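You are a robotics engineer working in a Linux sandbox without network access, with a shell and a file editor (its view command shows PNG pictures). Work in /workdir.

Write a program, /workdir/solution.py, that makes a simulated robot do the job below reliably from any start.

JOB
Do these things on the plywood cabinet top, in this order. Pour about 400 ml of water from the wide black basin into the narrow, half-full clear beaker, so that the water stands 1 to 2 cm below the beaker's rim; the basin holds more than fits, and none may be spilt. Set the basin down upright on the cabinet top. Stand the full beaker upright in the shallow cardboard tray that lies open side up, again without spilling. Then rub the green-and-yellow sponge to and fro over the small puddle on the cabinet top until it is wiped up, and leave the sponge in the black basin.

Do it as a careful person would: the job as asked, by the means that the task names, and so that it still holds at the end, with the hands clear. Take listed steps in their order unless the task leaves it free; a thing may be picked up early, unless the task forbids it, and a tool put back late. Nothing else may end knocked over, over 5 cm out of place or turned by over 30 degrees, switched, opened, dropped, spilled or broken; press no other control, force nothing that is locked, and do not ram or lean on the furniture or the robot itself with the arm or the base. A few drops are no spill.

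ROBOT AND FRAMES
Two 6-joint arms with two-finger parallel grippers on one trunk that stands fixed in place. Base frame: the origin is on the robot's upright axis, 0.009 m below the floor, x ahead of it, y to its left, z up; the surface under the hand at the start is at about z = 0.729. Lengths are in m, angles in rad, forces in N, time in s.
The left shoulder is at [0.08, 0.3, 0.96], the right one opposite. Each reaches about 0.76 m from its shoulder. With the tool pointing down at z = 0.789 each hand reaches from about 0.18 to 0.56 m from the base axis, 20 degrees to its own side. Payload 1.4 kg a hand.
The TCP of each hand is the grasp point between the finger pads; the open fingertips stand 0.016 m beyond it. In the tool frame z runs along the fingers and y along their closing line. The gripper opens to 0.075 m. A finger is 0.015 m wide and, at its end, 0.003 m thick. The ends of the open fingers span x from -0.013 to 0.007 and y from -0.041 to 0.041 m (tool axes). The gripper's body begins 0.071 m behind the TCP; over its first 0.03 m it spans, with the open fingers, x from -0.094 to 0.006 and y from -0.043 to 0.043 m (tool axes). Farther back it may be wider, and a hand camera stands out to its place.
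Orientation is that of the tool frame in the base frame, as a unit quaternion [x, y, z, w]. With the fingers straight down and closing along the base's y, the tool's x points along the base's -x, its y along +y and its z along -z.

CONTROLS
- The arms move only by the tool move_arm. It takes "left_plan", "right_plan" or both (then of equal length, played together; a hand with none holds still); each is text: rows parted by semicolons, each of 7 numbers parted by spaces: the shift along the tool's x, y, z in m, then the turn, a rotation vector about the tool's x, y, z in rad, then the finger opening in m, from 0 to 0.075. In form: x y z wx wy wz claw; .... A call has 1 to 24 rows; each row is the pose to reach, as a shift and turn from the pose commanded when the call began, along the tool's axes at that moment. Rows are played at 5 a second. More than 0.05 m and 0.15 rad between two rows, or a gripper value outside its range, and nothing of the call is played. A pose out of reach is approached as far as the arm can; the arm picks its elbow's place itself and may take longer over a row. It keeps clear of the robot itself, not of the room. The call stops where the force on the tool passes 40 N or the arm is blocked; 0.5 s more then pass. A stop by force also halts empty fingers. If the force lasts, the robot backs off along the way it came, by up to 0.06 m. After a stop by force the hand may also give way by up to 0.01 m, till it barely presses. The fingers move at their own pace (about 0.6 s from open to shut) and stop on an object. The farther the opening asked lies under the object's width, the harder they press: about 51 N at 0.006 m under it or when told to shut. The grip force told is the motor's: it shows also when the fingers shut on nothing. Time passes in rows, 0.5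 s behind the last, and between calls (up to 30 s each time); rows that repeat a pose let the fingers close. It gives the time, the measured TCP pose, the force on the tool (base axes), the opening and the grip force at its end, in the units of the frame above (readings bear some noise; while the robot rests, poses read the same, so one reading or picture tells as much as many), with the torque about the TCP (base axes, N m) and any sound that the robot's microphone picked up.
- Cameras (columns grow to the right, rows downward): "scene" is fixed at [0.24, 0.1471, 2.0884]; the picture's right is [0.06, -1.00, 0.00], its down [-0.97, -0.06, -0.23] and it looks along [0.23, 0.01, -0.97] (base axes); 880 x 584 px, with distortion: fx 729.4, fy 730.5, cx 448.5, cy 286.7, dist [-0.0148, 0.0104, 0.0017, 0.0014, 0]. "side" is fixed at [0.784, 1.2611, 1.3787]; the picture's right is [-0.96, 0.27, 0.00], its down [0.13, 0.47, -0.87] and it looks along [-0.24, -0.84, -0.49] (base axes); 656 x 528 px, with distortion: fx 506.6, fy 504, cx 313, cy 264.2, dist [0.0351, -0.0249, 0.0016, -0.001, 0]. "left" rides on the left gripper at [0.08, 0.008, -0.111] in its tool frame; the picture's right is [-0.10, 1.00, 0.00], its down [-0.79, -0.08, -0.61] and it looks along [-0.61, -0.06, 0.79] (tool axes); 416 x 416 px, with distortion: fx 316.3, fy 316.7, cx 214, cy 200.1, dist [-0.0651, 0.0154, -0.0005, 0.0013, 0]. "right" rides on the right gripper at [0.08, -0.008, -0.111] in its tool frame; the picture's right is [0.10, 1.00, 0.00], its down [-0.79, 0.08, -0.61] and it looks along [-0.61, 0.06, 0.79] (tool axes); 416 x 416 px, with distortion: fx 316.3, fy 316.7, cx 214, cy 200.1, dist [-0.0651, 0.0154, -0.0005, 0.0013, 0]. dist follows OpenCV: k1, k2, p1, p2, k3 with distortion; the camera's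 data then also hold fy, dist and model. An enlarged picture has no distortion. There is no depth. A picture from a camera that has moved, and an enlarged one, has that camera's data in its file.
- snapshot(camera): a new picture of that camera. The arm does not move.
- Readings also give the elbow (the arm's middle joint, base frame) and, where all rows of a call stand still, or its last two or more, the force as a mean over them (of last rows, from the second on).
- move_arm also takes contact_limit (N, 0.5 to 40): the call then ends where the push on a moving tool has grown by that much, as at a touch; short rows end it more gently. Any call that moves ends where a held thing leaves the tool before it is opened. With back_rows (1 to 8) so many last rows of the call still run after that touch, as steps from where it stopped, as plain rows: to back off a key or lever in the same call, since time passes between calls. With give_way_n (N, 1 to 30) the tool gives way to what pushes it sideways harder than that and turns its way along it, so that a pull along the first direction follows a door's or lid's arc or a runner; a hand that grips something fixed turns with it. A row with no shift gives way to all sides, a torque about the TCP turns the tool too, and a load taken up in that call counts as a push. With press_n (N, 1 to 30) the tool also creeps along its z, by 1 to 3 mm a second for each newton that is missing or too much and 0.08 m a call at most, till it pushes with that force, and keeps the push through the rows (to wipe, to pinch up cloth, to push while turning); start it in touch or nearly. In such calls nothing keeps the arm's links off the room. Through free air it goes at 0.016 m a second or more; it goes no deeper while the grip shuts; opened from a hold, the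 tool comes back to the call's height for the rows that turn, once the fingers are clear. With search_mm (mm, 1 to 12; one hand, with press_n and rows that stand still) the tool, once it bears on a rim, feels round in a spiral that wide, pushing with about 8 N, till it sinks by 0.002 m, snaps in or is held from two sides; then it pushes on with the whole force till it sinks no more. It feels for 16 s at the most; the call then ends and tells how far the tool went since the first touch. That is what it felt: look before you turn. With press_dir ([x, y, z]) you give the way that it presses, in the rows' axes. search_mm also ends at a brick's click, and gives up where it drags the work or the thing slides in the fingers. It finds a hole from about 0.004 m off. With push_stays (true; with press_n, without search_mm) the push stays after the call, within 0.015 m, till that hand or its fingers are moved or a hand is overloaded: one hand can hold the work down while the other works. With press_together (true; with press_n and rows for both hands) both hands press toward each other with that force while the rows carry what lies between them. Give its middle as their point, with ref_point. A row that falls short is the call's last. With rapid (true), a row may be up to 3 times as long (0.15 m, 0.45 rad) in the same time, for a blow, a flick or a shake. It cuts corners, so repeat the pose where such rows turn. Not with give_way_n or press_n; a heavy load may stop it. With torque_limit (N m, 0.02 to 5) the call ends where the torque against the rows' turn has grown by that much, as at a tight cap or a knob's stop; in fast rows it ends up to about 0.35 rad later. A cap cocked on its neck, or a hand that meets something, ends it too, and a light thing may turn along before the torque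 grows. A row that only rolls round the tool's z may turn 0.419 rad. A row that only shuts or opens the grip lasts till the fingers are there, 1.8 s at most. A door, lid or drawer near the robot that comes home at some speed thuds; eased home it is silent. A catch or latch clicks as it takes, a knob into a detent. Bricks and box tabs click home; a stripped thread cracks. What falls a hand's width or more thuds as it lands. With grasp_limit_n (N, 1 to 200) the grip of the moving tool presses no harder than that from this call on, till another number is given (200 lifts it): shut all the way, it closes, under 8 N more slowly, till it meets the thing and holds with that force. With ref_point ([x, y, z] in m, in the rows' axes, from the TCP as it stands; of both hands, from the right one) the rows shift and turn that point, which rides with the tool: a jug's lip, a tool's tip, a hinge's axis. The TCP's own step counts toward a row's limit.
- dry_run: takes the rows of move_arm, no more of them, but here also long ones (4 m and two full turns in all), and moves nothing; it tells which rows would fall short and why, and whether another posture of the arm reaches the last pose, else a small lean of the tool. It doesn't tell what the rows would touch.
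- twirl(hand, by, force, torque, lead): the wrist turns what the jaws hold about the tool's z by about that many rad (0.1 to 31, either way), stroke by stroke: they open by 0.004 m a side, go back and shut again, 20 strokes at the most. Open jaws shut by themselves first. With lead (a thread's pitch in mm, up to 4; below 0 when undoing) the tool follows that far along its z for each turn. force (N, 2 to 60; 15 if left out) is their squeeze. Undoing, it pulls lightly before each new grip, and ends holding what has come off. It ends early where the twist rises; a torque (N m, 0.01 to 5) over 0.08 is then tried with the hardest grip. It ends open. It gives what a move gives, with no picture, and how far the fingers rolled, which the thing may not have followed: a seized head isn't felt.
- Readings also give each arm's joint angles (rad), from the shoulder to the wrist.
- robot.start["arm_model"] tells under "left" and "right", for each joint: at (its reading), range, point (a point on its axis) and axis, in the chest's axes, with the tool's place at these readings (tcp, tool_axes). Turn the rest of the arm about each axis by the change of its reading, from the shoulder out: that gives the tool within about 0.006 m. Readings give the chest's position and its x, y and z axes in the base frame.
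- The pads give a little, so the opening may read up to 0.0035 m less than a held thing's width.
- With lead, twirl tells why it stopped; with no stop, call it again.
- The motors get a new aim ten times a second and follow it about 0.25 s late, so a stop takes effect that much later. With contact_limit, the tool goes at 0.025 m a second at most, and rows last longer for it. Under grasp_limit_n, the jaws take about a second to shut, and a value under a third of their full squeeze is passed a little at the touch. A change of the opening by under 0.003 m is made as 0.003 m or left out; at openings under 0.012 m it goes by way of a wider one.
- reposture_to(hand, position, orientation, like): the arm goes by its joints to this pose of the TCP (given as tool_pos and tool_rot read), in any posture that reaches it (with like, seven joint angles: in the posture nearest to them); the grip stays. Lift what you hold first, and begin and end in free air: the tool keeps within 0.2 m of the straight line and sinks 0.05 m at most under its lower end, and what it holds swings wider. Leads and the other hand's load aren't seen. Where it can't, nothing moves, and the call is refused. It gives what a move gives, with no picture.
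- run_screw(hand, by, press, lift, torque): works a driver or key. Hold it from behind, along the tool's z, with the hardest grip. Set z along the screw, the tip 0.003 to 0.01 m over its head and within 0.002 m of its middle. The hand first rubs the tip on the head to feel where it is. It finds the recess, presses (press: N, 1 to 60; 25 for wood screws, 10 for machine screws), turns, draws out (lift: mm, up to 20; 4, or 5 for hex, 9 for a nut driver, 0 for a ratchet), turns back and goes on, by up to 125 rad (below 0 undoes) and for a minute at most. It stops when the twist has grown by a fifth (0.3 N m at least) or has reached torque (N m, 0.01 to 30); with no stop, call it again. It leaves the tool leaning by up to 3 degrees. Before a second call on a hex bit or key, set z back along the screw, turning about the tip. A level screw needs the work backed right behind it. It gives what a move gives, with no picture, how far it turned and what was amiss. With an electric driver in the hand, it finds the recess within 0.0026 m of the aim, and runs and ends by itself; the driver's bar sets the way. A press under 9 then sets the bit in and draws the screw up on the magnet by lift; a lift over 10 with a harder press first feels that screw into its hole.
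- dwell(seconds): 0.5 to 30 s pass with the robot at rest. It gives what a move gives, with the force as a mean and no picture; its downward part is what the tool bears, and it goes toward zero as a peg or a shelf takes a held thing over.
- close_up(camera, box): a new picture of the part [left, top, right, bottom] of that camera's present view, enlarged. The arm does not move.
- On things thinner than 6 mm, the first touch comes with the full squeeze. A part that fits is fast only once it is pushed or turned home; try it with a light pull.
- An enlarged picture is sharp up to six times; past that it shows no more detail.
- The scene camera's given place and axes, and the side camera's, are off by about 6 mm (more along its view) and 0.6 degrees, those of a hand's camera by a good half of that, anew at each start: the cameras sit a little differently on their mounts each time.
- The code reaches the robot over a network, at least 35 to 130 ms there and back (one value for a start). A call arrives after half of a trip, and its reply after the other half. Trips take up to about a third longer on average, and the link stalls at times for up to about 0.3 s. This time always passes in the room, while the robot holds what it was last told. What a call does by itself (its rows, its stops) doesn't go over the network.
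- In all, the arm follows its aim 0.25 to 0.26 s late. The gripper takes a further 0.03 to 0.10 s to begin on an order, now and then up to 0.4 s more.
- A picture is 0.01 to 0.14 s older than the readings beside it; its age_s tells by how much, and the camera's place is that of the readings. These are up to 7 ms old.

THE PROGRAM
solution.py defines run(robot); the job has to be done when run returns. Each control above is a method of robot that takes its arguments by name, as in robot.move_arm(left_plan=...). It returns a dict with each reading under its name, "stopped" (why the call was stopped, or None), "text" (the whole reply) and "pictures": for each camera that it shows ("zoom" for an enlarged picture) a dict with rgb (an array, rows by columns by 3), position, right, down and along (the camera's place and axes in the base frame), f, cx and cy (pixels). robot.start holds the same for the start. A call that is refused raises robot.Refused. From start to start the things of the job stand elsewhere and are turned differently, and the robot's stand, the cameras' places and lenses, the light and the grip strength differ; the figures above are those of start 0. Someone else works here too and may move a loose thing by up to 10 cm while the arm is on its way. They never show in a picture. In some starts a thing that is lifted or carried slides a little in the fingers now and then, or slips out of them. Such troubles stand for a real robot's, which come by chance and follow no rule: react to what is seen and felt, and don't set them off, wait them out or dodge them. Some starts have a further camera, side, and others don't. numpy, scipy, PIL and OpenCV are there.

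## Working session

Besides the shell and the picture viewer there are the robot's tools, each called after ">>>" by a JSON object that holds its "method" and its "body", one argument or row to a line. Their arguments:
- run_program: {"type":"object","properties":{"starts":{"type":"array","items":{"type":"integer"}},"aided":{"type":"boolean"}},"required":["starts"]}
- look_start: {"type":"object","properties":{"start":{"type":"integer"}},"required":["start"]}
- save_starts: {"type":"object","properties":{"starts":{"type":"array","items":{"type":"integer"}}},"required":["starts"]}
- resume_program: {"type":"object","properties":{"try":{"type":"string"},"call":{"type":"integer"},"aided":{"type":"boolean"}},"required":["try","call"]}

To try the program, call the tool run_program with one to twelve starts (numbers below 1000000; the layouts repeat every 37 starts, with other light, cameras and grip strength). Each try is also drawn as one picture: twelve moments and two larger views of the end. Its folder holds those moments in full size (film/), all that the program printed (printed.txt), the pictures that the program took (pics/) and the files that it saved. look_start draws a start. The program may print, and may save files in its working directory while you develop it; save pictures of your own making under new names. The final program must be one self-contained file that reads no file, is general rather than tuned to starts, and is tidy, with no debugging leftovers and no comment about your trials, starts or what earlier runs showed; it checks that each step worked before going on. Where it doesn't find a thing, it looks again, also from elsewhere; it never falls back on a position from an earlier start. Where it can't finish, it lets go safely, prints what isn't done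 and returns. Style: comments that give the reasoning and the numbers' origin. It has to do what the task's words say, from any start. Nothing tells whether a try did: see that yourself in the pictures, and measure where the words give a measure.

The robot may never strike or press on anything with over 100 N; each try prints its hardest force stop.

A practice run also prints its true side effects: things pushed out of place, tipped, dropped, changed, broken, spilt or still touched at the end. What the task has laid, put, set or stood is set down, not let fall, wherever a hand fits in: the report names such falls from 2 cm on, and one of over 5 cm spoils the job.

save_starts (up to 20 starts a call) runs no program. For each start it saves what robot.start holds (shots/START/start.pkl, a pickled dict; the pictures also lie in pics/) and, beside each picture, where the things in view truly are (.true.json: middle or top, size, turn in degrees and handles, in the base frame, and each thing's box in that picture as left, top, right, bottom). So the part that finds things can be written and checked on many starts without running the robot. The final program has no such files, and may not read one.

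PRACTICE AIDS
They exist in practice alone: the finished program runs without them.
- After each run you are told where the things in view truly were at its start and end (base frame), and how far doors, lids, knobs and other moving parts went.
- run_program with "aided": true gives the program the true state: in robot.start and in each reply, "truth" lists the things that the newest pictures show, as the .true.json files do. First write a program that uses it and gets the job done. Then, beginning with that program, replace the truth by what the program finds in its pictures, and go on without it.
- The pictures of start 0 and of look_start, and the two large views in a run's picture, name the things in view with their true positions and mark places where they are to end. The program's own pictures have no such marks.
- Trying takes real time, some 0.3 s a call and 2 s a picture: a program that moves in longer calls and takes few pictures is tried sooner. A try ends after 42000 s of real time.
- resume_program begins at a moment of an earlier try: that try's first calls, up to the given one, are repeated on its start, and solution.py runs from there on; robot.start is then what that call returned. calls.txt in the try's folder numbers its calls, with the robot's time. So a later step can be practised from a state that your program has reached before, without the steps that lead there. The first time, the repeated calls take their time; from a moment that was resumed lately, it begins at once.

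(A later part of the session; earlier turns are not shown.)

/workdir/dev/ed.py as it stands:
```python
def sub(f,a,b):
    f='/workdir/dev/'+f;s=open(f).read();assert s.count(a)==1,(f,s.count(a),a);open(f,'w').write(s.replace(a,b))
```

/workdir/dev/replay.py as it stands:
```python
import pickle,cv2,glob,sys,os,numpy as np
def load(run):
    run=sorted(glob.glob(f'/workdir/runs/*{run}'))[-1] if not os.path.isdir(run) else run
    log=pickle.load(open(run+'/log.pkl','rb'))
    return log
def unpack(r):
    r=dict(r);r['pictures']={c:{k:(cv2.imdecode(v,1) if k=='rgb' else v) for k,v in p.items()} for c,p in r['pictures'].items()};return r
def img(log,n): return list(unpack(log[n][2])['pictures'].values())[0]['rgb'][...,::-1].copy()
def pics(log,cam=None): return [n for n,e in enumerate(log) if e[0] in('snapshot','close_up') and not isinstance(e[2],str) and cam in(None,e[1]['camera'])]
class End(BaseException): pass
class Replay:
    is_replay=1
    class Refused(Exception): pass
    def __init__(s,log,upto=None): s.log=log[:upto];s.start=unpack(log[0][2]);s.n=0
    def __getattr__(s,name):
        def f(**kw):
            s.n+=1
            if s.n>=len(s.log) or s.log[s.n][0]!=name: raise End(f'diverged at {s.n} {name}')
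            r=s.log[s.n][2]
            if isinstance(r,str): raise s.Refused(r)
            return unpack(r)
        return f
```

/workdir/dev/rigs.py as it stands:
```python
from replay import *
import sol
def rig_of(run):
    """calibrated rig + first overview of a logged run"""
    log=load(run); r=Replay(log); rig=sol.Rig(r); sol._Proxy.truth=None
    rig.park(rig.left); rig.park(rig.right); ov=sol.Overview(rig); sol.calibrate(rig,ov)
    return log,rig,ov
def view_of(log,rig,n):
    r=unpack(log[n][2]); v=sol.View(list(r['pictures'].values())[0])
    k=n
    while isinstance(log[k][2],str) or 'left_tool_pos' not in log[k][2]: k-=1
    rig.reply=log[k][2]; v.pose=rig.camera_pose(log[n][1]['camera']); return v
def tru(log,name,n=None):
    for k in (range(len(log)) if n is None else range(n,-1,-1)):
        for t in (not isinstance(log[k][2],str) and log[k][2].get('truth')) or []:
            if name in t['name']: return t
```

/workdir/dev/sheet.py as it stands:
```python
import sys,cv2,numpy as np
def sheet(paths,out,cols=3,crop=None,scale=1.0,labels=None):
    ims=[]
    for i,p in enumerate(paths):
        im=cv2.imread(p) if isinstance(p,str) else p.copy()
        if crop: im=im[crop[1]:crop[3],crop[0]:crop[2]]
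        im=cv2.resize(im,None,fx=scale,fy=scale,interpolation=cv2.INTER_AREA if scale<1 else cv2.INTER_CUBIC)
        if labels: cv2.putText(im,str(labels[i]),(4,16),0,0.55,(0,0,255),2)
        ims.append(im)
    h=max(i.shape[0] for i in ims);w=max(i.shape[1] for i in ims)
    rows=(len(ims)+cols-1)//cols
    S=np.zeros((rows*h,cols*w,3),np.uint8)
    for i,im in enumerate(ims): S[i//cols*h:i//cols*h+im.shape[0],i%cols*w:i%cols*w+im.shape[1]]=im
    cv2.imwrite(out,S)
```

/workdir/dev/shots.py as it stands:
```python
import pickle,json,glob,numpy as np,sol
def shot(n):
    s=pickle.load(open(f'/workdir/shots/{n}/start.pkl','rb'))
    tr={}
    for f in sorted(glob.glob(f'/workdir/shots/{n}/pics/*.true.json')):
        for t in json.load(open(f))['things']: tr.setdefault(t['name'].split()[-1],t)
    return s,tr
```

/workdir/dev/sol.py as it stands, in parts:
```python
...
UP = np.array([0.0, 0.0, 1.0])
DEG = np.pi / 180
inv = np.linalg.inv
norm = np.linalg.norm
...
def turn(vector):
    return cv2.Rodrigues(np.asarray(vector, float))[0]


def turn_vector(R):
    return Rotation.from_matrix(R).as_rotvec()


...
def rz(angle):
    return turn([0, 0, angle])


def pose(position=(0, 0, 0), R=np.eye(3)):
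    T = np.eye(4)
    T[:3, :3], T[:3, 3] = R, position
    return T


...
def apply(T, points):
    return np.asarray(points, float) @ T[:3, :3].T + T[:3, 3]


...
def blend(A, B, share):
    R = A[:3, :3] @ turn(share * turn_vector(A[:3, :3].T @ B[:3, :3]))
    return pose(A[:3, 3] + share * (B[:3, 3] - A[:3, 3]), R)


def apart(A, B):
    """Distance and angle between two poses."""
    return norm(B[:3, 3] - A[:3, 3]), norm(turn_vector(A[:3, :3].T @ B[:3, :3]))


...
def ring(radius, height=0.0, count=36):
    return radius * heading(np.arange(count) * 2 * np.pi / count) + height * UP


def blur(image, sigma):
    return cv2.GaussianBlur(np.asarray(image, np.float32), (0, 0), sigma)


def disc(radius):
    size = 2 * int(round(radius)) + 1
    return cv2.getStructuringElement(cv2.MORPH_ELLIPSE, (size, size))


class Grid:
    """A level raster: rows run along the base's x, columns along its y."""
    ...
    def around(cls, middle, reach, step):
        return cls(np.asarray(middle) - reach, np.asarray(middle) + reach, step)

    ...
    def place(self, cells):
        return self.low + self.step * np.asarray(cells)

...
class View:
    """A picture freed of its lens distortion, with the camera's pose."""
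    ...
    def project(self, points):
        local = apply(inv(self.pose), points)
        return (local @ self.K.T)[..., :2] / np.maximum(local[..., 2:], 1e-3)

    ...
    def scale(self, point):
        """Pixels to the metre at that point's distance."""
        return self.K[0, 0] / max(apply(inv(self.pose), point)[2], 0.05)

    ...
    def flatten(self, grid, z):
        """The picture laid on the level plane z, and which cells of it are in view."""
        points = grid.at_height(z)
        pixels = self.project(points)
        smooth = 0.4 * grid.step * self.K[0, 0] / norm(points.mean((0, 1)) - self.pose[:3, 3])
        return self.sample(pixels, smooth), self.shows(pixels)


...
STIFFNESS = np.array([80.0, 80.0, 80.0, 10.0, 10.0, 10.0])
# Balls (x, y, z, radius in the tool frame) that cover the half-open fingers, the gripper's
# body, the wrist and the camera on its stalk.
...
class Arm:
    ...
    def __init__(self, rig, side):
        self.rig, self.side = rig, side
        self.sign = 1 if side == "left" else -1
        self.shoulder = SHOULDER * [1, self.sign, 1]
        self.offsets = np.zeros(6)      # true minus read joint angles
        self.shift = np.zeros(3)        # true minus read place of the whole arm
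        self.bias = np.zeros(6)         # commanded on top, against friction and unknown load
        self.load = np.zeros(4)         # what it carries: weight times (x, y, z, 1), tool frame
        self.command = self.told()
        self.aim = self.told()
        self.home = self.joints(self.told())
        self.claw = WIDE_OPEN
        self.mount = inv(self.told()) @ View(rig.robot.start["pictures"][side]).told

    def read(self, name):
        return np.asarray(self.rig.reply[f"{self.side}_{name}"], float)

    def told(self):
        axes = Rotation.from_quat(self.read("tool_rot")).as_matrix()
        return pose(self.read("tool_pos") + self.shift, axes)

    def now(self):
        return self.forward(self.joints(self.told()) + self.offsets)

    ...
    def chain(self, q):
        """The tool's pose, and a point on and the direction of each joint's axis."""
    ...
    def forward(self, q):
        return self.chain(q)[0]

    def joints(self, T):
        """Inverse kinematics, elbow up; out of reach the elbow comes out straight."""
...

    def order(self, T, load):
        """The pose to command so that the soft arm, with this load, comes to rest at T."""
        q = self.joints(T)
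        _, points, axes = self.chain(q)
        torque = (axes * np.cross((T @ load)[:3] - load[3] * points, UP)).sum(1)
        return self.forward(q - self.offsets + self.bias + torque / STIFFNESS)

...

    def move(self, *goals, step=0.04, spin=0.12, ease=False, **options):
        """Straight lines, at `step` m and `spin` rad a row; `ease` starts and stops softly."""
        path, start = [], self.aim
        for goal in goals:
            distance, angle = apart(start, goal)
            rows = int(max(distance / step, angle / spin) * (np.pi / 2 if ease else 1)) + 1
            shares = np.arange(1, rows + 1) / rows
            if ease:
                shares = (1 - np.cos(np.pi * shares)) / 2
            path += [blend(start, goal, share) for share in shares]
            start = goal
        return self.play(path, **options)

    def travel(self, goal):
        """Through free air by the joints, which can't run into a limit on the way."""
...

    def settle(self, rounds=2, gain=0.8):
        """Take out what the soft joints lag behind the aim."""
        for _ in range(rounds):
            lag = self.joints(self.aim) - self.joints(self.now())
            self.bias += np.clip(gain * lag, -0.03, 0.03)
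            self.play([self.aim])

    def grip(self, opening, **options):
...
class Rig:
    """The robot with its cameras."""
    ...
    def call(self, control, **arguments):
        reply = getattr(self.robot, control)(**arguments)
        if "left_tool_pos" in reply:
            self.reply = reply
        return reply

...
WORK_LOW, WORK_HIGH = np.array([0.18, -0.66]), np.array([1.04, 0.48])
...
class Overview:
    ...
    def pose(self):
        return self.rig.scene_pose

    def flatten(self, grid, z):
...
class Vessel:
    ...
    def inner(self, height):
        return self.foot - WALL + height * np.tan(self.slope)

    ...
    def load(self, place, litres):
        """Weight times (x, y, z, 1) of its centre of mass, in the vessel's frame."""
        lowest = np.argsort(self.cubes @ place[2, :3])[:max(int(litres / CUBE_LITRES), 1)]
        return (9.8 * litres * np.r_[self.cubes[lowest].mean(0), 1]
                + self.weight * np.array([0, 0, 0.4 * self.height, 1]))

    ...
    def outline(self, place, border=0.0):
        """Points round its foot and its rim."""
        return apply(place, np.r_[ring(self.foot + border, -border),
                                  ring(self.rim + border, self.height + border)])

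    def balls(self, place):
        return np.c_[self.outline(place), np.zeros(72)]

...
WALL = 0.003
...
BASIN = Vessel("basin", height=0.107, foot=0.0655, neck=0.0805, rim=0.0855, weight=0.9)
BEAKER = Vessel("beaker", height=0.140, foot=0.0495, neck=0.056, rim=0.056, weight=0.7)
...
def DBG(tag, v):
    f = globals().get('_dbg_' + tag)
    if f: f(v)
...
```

View /workdir/dev/sh0.png

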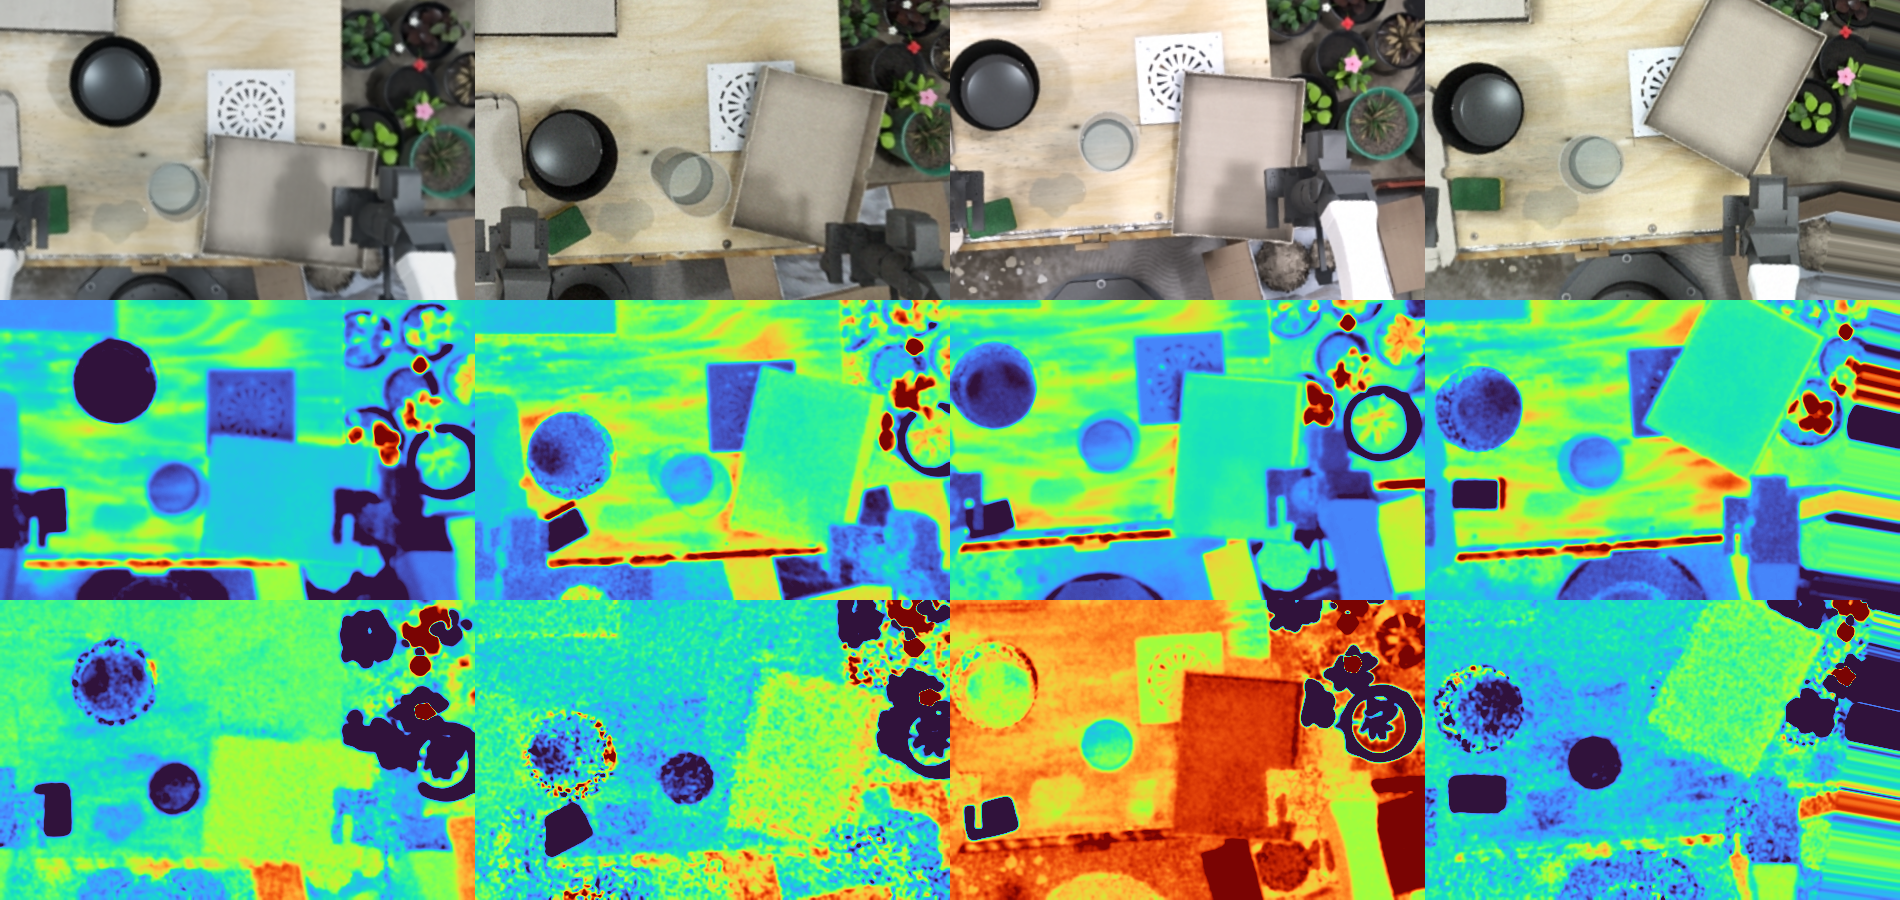

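```bash
cd /workdir/dev; python3 - <<'EOF'
from rigs import *
from sheet import sheet
ims=[]
for run in ('007_start13','010_start19'):
    try: log,rig,ov=rig_of(run)
    except BaseException as e: print(run,repr(e)); continue
    K=np.array(tru(log,'beaker')['centre'][:2]);B=np.array(tru(log,'basin')['centre'][:2]);S=np.array(tru(log,'sponge')['centre'][:2]);H=np.array(tru(log,'hollow')['top'][:2])
    for c,r,z in ((K,0.1,0.14),(B,0.11,0.107),((K+S)/2-[0.03,0],0.16,0),(H,0.21,0.037)):
        f,m=ov.flatten(sol.Grid.around(c,r,r/190),rig.top+z); ims.append(np.uint8(f)[::-1,::-1,::-1].copy())
    v=view_of(log,rig,pics(log,'scene')[-1]); f,m=v.flatten(sol.Grid.around(K,0.1,0.1/190),rig.top+0.14); ims.append(np.uint8(f)[::-1,::-1,::-1].copy())
sheet(ims,'sh0.png',5)
EOF
```

```text
(no output)
```

View /workdir/dev/sh0.png

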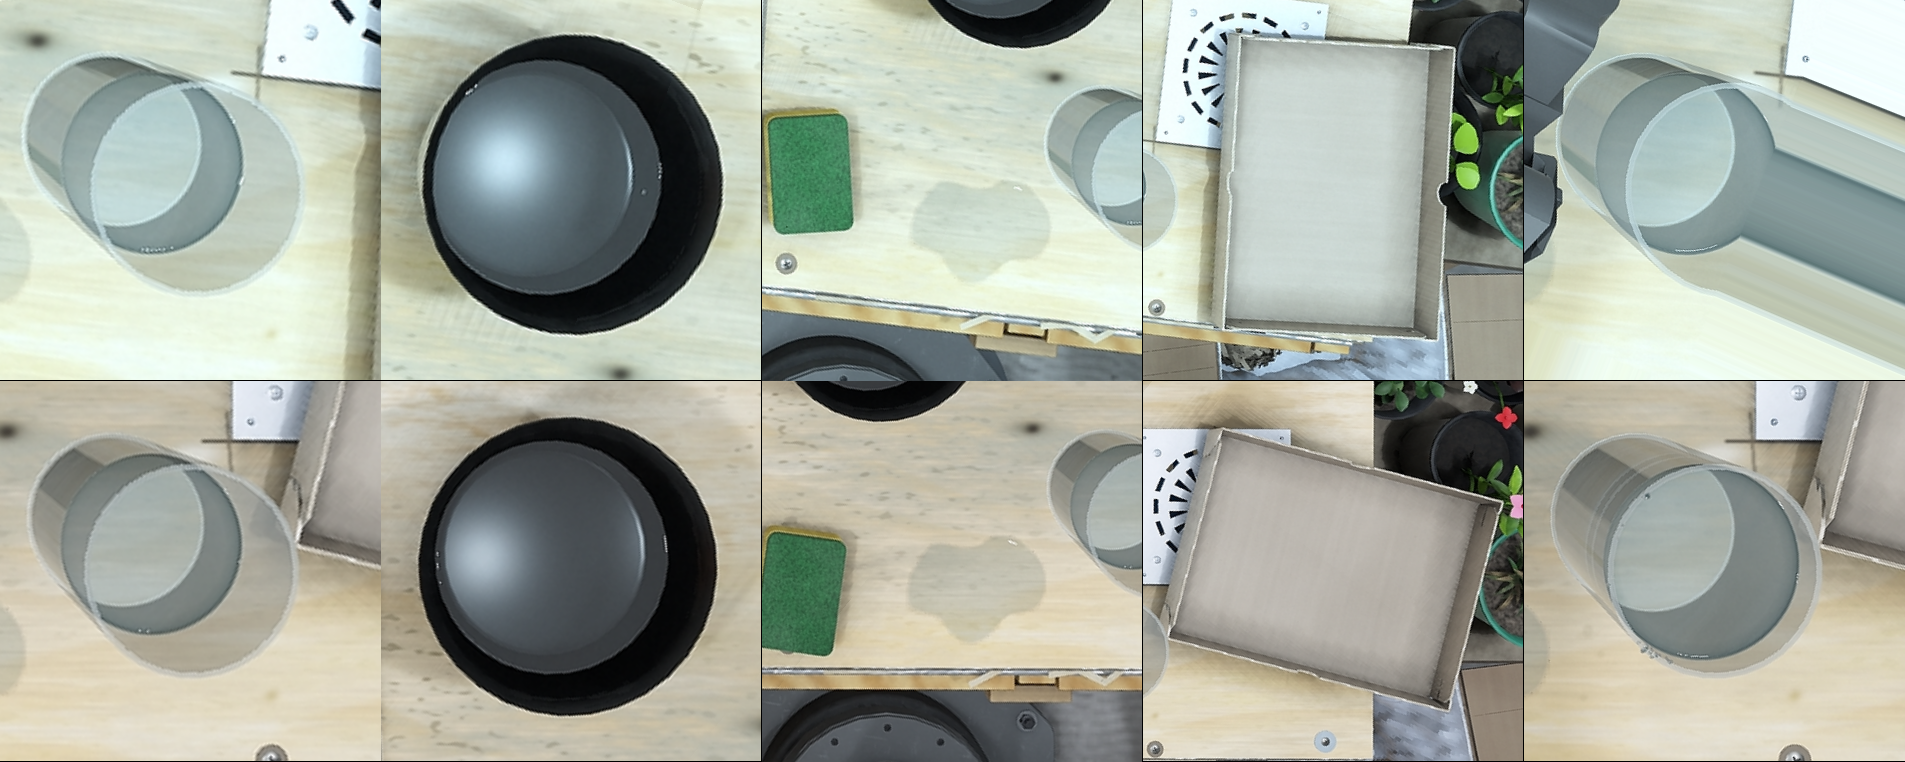

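```bash
cd /workdir/dev; cat > fric.py <<'EOF'
import sys,importlib,subprocess
from replay import *
import matplotlib; matplotlib.use('Agg'); import matplotlib.pyplot as plt
EOF
python3 -c "import matplotlib" 2>&1 | tail -1
cat > fric.py <<'EOF'
import sys
from replay import *
import sol
from sol import *
def data(run):
    log=load(run); rig=Rig(Replay(log)); out={'left':[],'right':[]}
    way={s:np.zeros(6) for s in out}
    for n,(name,kw,r) in enumerate(log):
        if name!='move_arm' or isinstance(r,str): continue
        side='left' if 'left_plan' in kw else 'right'; arm=rig.arms[side]; q0=arm.joints(arm.told()); rig.reply=r
        rows=np.array([[float(v) for v in row.split()] for row in kw[side+'_plan'].split(';')])
        Ts=[arm.command]+[arm.command@pose(x[:3],turn(x[3:6])) for x in rows]; Q=np.array([arm.joints(T) for T in Ts])
        for d in np.diff(Q,axis=0): way[side]=np.clip(way[side]+d/0.015,-1,1)
        arm.command=Ts[-1]
        if r['stopped'] or any('out of reach' in k for k in r): arm.command=arm.told(); continue
        q=arm.joints(arm.told())
        out[side].append((n,r[side+'_grip_force']>10,way[side].copy(),np.degrees(Q[-1]-q),q))
    return out
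if __name__=='__main__':
  for run in sys.argv[1:]:
    for side,D in data(run).items():
        D=[d for d in D if not d[1]]; W=np.array([d[2] for d in D]); L=np.array([d[3] for d in D])
        print(run,side,' | '.join('%+.2f(%.2f) %+.2f(%.2f)'%tuple(x for s in (1,-1) for x in (L[W[:,j]*s>0.95,j].mean(),L[W[:,j]*s>0.95,j].std())) for j in range(6)))
EOF
python3 fric.py 007_start13 008_start19 010_start19 2>/dev/null; python3 - <<'EOF'
from fric import *
for d in data('010_start19')['left'][:16]: print(d[0],int(d[1]),d[2].round(1),d[3].round(2))
EOF
```

```text
ModuleNotFoundError: No module named 'matplotlib'
007_start13 left +0.20(0.11) -0.06(0.11) | +0.94(0.65) -0.60(0.14) | +0.37(0.67) -0.79(1.59) | +0.41(0.23) -0.18(0.92) | +0.40(0.17) -0.33(0.11) | +0.23(0.17) +0.01(0.25)
007_start13 right +0.02(0.17) -0.08(0.19) | +0.57(0.35) -0.60(0.20) | +0.32(0.34) -0.44(0.44) | +0.43(0.63) -0.45(0.27) | +0.13(0.10) -0.49(0.23) | +0.01(0.08) -0.28(0.10)
008_start19 left +0.10(0.20) -0.17(0.12) | +0.69(0.22) -0.35(0.35) | +0.23(0.37) -0.41(0.87) | +0.12(0.56) -0.27(0.32) | +0.38(0.12) -0.51(0.18) | +0.51(0.26) -0.35(0.13)
008_start19 right +0.22(0.06) -0.31(0.19) | +0.36(0.28) -0.42(0.39) | +0.31(0.51) -0.15(0.58) | +0.30(0.25) -0.47(0.54) | +0.26(0.02) -0.46(0.19) | +0.23(0.07) -0.35(0.16)
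010_start19 left +0.05(0.12) -0.19(0.10) | +0.73(0.35) -0.42(0.34) | +0.19(0.19) -0.46(0.86) | +0.48(0.62) -0.27(0.19) | +0.29(0.11) -0.44(0.16) | +0.41(0.15) -0.31(0.14)
010_start19 right +0.31(0.12) -0.30(0.19) | +0.32(0.40) -0.50(0.44) | +0.51(0.47) -0.19(0.84) | +0.34(0.57) -0.40(0.29) | +0.57(0.23) -0.45(0.24) | +0.29(0.06) -0.27(0.17)
1 0 [ 1.  -1.   1.  -1.   0.5 -0.4] [ 0.28  0.06  0.16 -0.32  0.29  0.51]
19 0 [-1.   1.  -1.   1.   0.5 -0.4] [-0.09  1.37 -2.26  1.39 -0.26 -0.27]
21 0 [ 1.  1. -1. -1.  1.  1.] [ 0.11  0.66 -0.64 -0.06  0.13  0.35]
23 0 [-1.  1.  1. -1. -1.  1.] [ 0.01  0.85  0.04 -0.06 -0.09  0.53]
25 0 [ 1.  1. -1.  1.  1. -1.] [ 0.05  0.53 -0.21  0.42  0.24 -0.22]
26 0 [ 1.  1. -1.  1.  1. -1.] [ 0.05  0.59 -0.09 -0.2   0.42 -0.49]
28 0 [-1. -1.  1.  1. -1.  1.] [-0.2  -0.72  0.25  0.47 -0.5   0.58]
30 0 [ 1. -1.  1. -1.  1.  1.] [-0.12 -0.25 -0.17  0.05  0.39  0.19]
32 0 [-1.   1.  -1.   0.9 -1.  -1. ] [-0.33  0.27  0.47 -0.29 -0.55 -0.45]
33 0 [-1.   0.7  1.  -1.  -1.  -1. ] [-0.3  -0.36  0.33 -0.22 -0.58 -0.31]
34 0 [-1.   0.4  1.  -1.  -1.  -1. ] [-0.29 -0.7   0.42 -0.48 -0.65 -0.1 ]
35 0 [-1.  -0.   1.  -1.  -1.  -0.9] [-0.2  -0.77 -0.04 -0.14 -0.47  0.01]
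37 0 [-1.  -0.   1.  -1.  -1.  -0.9] [-0.2  -0.86  0.32 -0.48 -0.34  0.1 ]
38 0 [-1.   1.   1.  -1.  -1.  -0.9] [-0.14  0.96  0.13 -0.35 -0.46  0.06]
39 0 [-0.9  1.   0.8 -0.9 -0.9 -0.7] [-0.07  0.74 -0.02 -0.4  -0.4   0.16]
40 0 [-0.8  1.   0.6 -1.  -0.8 -0.6] [-0.14  0.42  0.34 -0.41 -0.32  0.23]
```

```bash
cd /workdir/dev; python3 - <<'EOF'
from ed import sub
f='src/20_arm.py'
sub(f,'''# Balls (x, y, z, radius in the tool''','''# Friction, as the angle by which each joint stops short; on the low side, so as not to overshoot.
FRICTION = np.array([0.15, 0.6, 0.3, 0.3, 0.35, 0.25]) * DEG
# Balls (x, y, z, radius in the tool''')
sub(f,'''        self.bias = np.zeros(6)         # commanded on top, against friction and unknown load
''','''        self.way = np.zeros(6)          # which way each joint last went, from -1 to 1
        self.bias = np.zeros(6)         # commanded on top, against what the model leaves out
''')
s=open(f).read()
a=s.index('    def order(');b=s.index('    def move(')
s=s[:a]+'''    def steer(self, change):
        """Friction turns round within about half a degree of travel."""
        self.way = np.clip(self.way + change / 0.005, -1, 1)

    def order(self):
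        """The pose to command so that the soft arm, with its load, comes to rest at its aim."""
        q = self.joints(self.aim)
        _, points, axes = self.chain(q)
        torque = (axes * np.cross((self.aim @ self.load)[:3] - self.load[3] * points, UP)).sum(1)
        return self.forward(q - self.offsets + self.bias + self.way * FRICTION + torque / STIFFNESS)

    def play(self, path, load=None, **options):
        """One row for each pose. Returns why the arm stopped early, or None.

        The load changes evenly to the one given, or is given row by row.
        """
        if np.ndim(load) < 2:
            load = np.linspace(self.load, self.load if load is None else load, len(path) + 1)[1:]
        goals = [self.command]
        for T, self.load in zip(path, load):
            self.steer(self.joints(T) - self.joints(self.aim))
            self.aim = T
            last, goal = goals[-1], self.order()
            rows = int(max(np.array(apart(last, goal)) / [0.049, 0.148])) + 1     # a row's limits
            goals += [blend(last, goal, (row + 1) / rows) for row in range(rows)]
        for first in range(1, len(goals), 24):
            part = goals[first:first + 24]
            steps = [inv(self.command) @ T for T in part]
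            plan = "; ".join(" ".join(f"{v:.5f}" for v in
                                      [*S[:3, 3], *turn_vector(S[:3, :3]), self.claw])
                             for S in steps)
            reply = self.rig.call("move_arm", **{f"{self.side}_plan": plan}, **options)
            self.command = part[-1]
            if reply["stopped"] or any("out of reach" in name for name in reply):
                self.command = self.told()
                self.relax()
                return reply["stopped"] or "out of reach"
        return None

    def relax(self):
        """From the next row on, aim for where the hand is, so that it presses on nothing."""
        self.aim, self.way, self.bias = self.now(), np.zeros(6), np.zeros(6)

'''+s[b:]
open(f,'w').write(s)
sub(f,'''            self.bias += np.clip(gain * lag, -0.03, 0.03)
''','''            self.bias += np.clip(gain * lag, -0.03, 0.03)
            self.steer(lag)
''')
sub(f,"def settle(self, rounds=2, gain=0.8):","def settle(self, rounds=2, gain=0.6):")
f='src/40_vessel.py'
sub(f,'''    def balls(self, place):''','''    def contour(self, place, view):
        """The closed line on the vessel, in its own frame, that the view sees as its outline."""
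        points = np.concatenate([ring(r, z, 72) for r, z in (
            (self.foot - 0.005, 0), (self.foot + 0.001, 0.008), (self.rim, self.height))])
        pixels = view.project(apply(place, points))
        hull = cv2.convexHull(np.float32(pixels), returnPoints=False).ravel()
        hull = np.r_[hull, hull[0]]
        length = np.r_[0, np.cumsum(norm(np.diff(pixels[hull], axis=0), axis=1))]
        even = np.linspace(0, length[-1], 100, endpoint=False)
        return np.stack([np.interp(even, length, axis) for axis in points[hull].T], -1)

    def balls(self, place):''')
EOF
cat > src/50_see.py <<'EOF'


# -------------------------------------------------------------------- seeing

class Edges:
    """Where the edges of a picture lie and which way they run, whatever their contrast."""

    def __init__(self, view, near, size=0.0007):
        """`size` is the blur in metres at the distance of the point `near`."""
        sigma = max(size * view.scale(near), 1.0)
        v, u = np.gradient(blur(np.log(view.rgb + 30.0), sigma), axis=(0, 1))
        uu, vv, uv = (u * u).sum(-1), (v * v).sum(-1), (u * v).sum(-1)
        energy = uu + vv + 1e-12
        strongest = cv2.dilate(energy, disc(2 * sigma)) + 3 * np.percentile(energy, 40)
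        self.view = view
        self.field = np.dstack([vv - uu, -2 * uv]) / np.sqrt(energy * strongest)[..., None]

    def support(self, curves):
        """For each closed curve in space, the share of it that runs along an edge."""
        pixels = self.view.project(curves)
        u, v = np.moveaxis(np.roll(pixels, -1, 1) - np.roll(pixels, 1, 1), -1, 0)
        field = cv2.remap(self.field, np.float32(np.clip(pixels, -9, 1e4)), None, cv2.INTER_LINEAR)
        along = (field[..., 0] * (u * u - v * v) + field[..., 1] * 2 * u * v) / (u * u + v * v + 1e-9)
        return np.maximum(along, 0).mean(1)


def search(score, start, spread, rounds=8):
    """Maximise a score by drawing samples ever closer round the best ones."""
    random = np.random.default_rng(0)
    best = np.array([start], float)
    samples = start + random.uniform(-1, 1, (900, len(start))) * spread
    for _ in range(rounds):
        samples = np.r_[best, samples]
        scores = score(samples)
        best = samples[np.argsort(-scores)[:24]]
        a, b, c = random.integers(0, [6, 24, 24], (250, 3)).T
        samples = best[a] + random.uniform(0.1, 0.8, (250, 1)) * (best[b] - best[c])
    return best[0], scores.max()


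def rings(middles, radii):
    """Level circles, one for each middle."""
    return middles[:, None] + np.reshape(radii, (-1, 1, 1)) * ring(1.0, count=72)


def fit_rim(edges, vessel, place, spread):
    """The vessel's place, shifted by up to `spread` till its rim lies on edges; and how well."""
    radii = [vessel.rim, vessel.rim - WALL] if vessel is BEAKER else [vessel.rim]
    rims = [apply(place, ring(radius, vessel.height, 72)) for radius in radii]
    shift, support = search(lambda shifts: np.mean([edges.support(rim + shifts[:, None])
                                                    for rim in rims], 0), np.zeros(3), spread)
    return pose(shift) @ place, support


def fit_level(edges, vessel, place, low, high):
    """The height over the vessel's foot at which the water meets its wall; and how clearly."""
    levels = np.arange(low, high, 0.00025)
    support = edges.support(rings(apply(place, levels[:, None] * UP), vessel.inner(levels)))
    DBG('level', locals())
    return levels[support.argmax()], support.max()


class Map:
    """The scene camera's pictures laid flat at some height, in colours relative to plywood."""

    def __init__(self, overview, height, step=0.002):
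        self.grid, self.z = Grid(WORK_LOW, WORK_HIGH, step), overview.rig.top + height
        image, self.seen = overview.flatten(self.grid, self.z)
        # Brightness, then red against blue, then pink against green, weighted so that pale and
        # dark grain give the same.
        tones = np.log(blur(image, 1.0) + 10) @ np.float32(
            [[1 / 3, 1, 1], [1 / 3, 0, -1.45], [1 / 3, -1, 0.45]])
        # Of the brighter half of the area, the plywood is the warmer part.
        sample = tones[self.seen]
        sample = sample[sample[:, 0] > np.median(sample[:, 0])]
        sample = sample[sample[:, 1] > np.percentile(sample[:, 1], 40)]
        self.light, self.warm, self.pink = np.moveaxis(tones - np.median(sample, 0), -1, 0)

    def mean(self, image, inner, outer):
        """For each cell, the image's mean over a ring round it."""
        radius = norm(Grid.around([0, 0], (outer // self.grid.step + 1) * self.grid.step + 1e-9,
                                  self.grid.step).xy, axis=-1)
        kernel = np.float32((radius >= inner) & (radius <= outer))
        return cv2.filter2D(np.float32(image * self.seen), -1, kernel / kernel.sum(),
                            borderType=cv2.BORDER_CONSTANT)

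    def peak(self, score):
        return self.grid.place(np.unravel_index(score.argmax(), score.shape)), score.max()


def ramp(value, zero, one):
    return np.clip((value - zero) / (one - zero), 0, 1)


def spot_basin(overview):
    """A black ring of the basin's size on a bright ground; and how well it fits (1 at best)."""
    flat = Map(overview, BASIN.height)
    dark, bright = ramp(flat.light, -0.7, -1.2), ramp(flat.light, -0.9, -0.5)
    return flat.peak(flat.mean(dark, BASIN.rim - 0.01, BASIN.rim)
                     + flat.mean(bright, BASIN.rim, BASIN.rim + 0.015) - 1)


def spot_beaker(overview, level):
    """The water in the beaker shows as a pale disc, colder and greener than what is round it."""
    flat = Map(overview, level)
    water = (ramp(blur(flat.pink, 1.5), -0.005, -0.025) * ramp(flat.pink, -0.2, -0.12)
             * ramp(flat.warm, -0.08, -0.16) * ramp(flat.light, -0.9, -0.6))
    radius = BEAKER.inner(level)
    return flat.peak(flat.mean(water, 0, radius) - flat.mean(water, radius, radius + 0.015))
EOF
./mk.sh e5.py; python3 - <<'EOF'
from shots import *
from sol import *
class Ov:
    def __init__(s,st,tr):
        s.v=View(st['pictures']['scene']); s.rig=s; s.top=tr['top']['top'][2]; s.flatten=s.v.flatten; s.pose=s.v.pose
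out=[]
for n in range(40):
    st,tr=shot(n); ov=Ov(st,tr)
    b,sb=spot_basin(ov); k,sk=spot_beaker(ov,0.075)
    eb=b-tr['basin']['centre'][:2]; ek=k-tr['beaker']['centre'][:2]
    out.append('%d %.0f %.2f|%.0f %.2f'%(n,norm(eb)*1e3,sb,norm(ek-eb)*1e3,sk))
print('; '.join(out))
EOF
```

```text
0 17 0.71|4 0.67; 1 2 0.74|6 0.69; 2 16 0.83|2 0.67; 3 12 0.88|4 0.65; 4 0 0.71|4 0.79; 5 12 0.72|4 0.61; 6 18 0.75|1 0.53; 7 10 0.74|1 0.78; 8 22 0.72|5 0.68; 9 14 0.78|4 0.71; 10 11 0.72|5 0.70; 11 13 0.84|4 0.67; 12 7 0.61|4 0.81; 13 11 0.76|221 0.71; 14 11 0.85|2 0.55; 15 14 0.72|5 0.72; 16 14 0.72|5 0.77; 17 8 0.87|1 0.79; 18 5 0.82|0 0.52; 19 6 0.86|3 0.76; 20 12 0.59|3 0.81; 21 13 0.72|6 0.81; 22 4 0.74|5 0.76; 23 6 0.84|3 0.65; 24 16 0.78|1 0.70; 25 8 0.82|6 0.74; 26 10 0.64|4 0.72; 27 9 0.70|6 0.77; 28 14 0.81|3 0.80; 29 1 0.83|4 0.54; 30 11 0.76|6 0.85; 31 21 0.79|2 0.60; 32 3 0.79|2 0.87; 33 4 0.76|233 0.44; 34 11 0.71|8 0.80; 35 8 0.80|2 0.63; 36 9 0.81|1 0.82; 37 12 0.72|4 0.47; 38 16 0.82|3 0.53; 39 9 0.76|2 0.64
```

```bash
cd /workdir/dev; cat >> shots.py <<'EOF'
class Ov:
    def __init__(s,st,tr):
        s.v=sol.View(st['pictures']['scene']); s.rig=s; s.top=tr['top']['top'][2]; s.flatten=s.v.flatten
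        b,_=sol.spot_basin(s); s.v.pose=sol.pose([*(np.array(tr['basin']['centre'][:2])-b),0])@s.v.pose; s.pose=s.v.pose
EOF
python3 - <<'EOF'
from shots import *
from sol import *
R={k:[] for k in ('beaker','tray','sponge','puddle','vent','blank','box')};rel=[]
for n in range(40):
    st,tr=shot(n); ov=Ov(st,tr)
    C=pose(tr['top']['top'],rz((tr['top']['yaw']+90)*DEG))
    rel.append(np.r_[apply(inv(C),tr['hollow']['top'])[:2],apply(inv(C),tr['sponge']['centre'])[:2] if 'sponge' in tr else [np.nan]*2,tr['hollow']['top'][2]-C[2,3]])
    for k,p,h,r in (('beaker',tr['beaker']['centre'],.075,.045),('tray',tr['hollow']['top'],.004,.09),('puddle',apply(C,[-.275,-.16,0]),0,.02),('vent',apply(C,[-.04,-.41,0]),0,.03),('blank',apply(C,[-.1,.13,0]),.01,.03),('box',apply(C,[.2,0,0]),.04,.05),('sponge',tr.get('sponge',{'centre':[0.4,0.2]})['centre'],.032,.03)):
        m=Map(ov,h); w=norm(m.grid.xy-p[:2],axis=-1)<r
        R[k].append([np.median(x[w]) for x in (m.light,m.warm,m.pink)])
for k in R: print(k,np.percentile(R[k],[0,10,50,90,100],axis=0).T.round(3).tolist())
print(R['vent'][13],R['beaker'][13],R['vent'][33],R['beaker'][33])
print(np.nanpercentile(rel,[0,10,50,90,100],axis=0).T)
EOF
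```

```text
beaker [[-0.351, -0.196, -0.136, -0.098, -0.08], [-0.201, -0.169, -0.144, -0.127, -0.111], [-0.064, -0.057, -0.046, -0.037, -0.033]]
tray [[-0.401, -0.357, -0.103, -0.059, -0.025], [-0.078, -0.071, -0.056, -0.041, -0.027], [0.012, 0.014, 0.018, 0.023, 0.029]]
sponge [[-1.2, -1.138, -1.07, -0.932, -0.823], [-0.38, -0.36, -0.33, -0.302, -0.26], [-0.721, -0.712, -0.696, -0.64, -0.438]]
puddle [[-0.222, -0.203, -0.158, -0.07, -0.047], [-0.046, -0.039, -0.021, -0.011, 0.001], [-0.025, -0.021, -0.017, -0.011, -0.006]]
vent [[-0.291, -0.231, -0.044, 0.126, 0.166], [-0.246, -0.234, -0.184, -0.052, -0.034], [-0.022, -0.008, 0.001, 0.021, 0.028]]
blank [[-0.731, -0.452, 0.028, 0.055, 0.097], [-0.265, -0.131, -0.11, -0.096, -0.088], [-0.021, -0.001, 0.004, 0.008, 0.013]]
box [[-0.019, 0.0, 0.025, 0.054, 0.085], [-0.134, -0.124, -0.112, -0.099, -0.092], [-0.004, -0.001, 0.002, 0.006, 0.01]]
[np.float32(-0.28189898), np.float32(-0.14612246), np.float32(-0.0073769316)] [np.float32(-0.19308233), np.float32(-0.13558102), np.float32(-0.047427602)] [np.float32(0.104483604), np.float32(-0.22210741), np.float32(0.0010835029)] [np.float32(-0.08351517), np.float32(-0.110890865), np.float32(-0.032990646)]
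[[-0.2853 -0.248  -0.1718 -0.0599 -0.0112]
 [-0.5534 -0.5462 -0.5272 -0.5002 -0.492 ]
 [-0.3212 -0.3084 -0.2629 -0.2433 -0.1672]
 [-0.065  -0.0541 -0.0428 -0.023  -0.0173]
 [ 0.003   0.003   0.004   0.004   0.004 ]]
```

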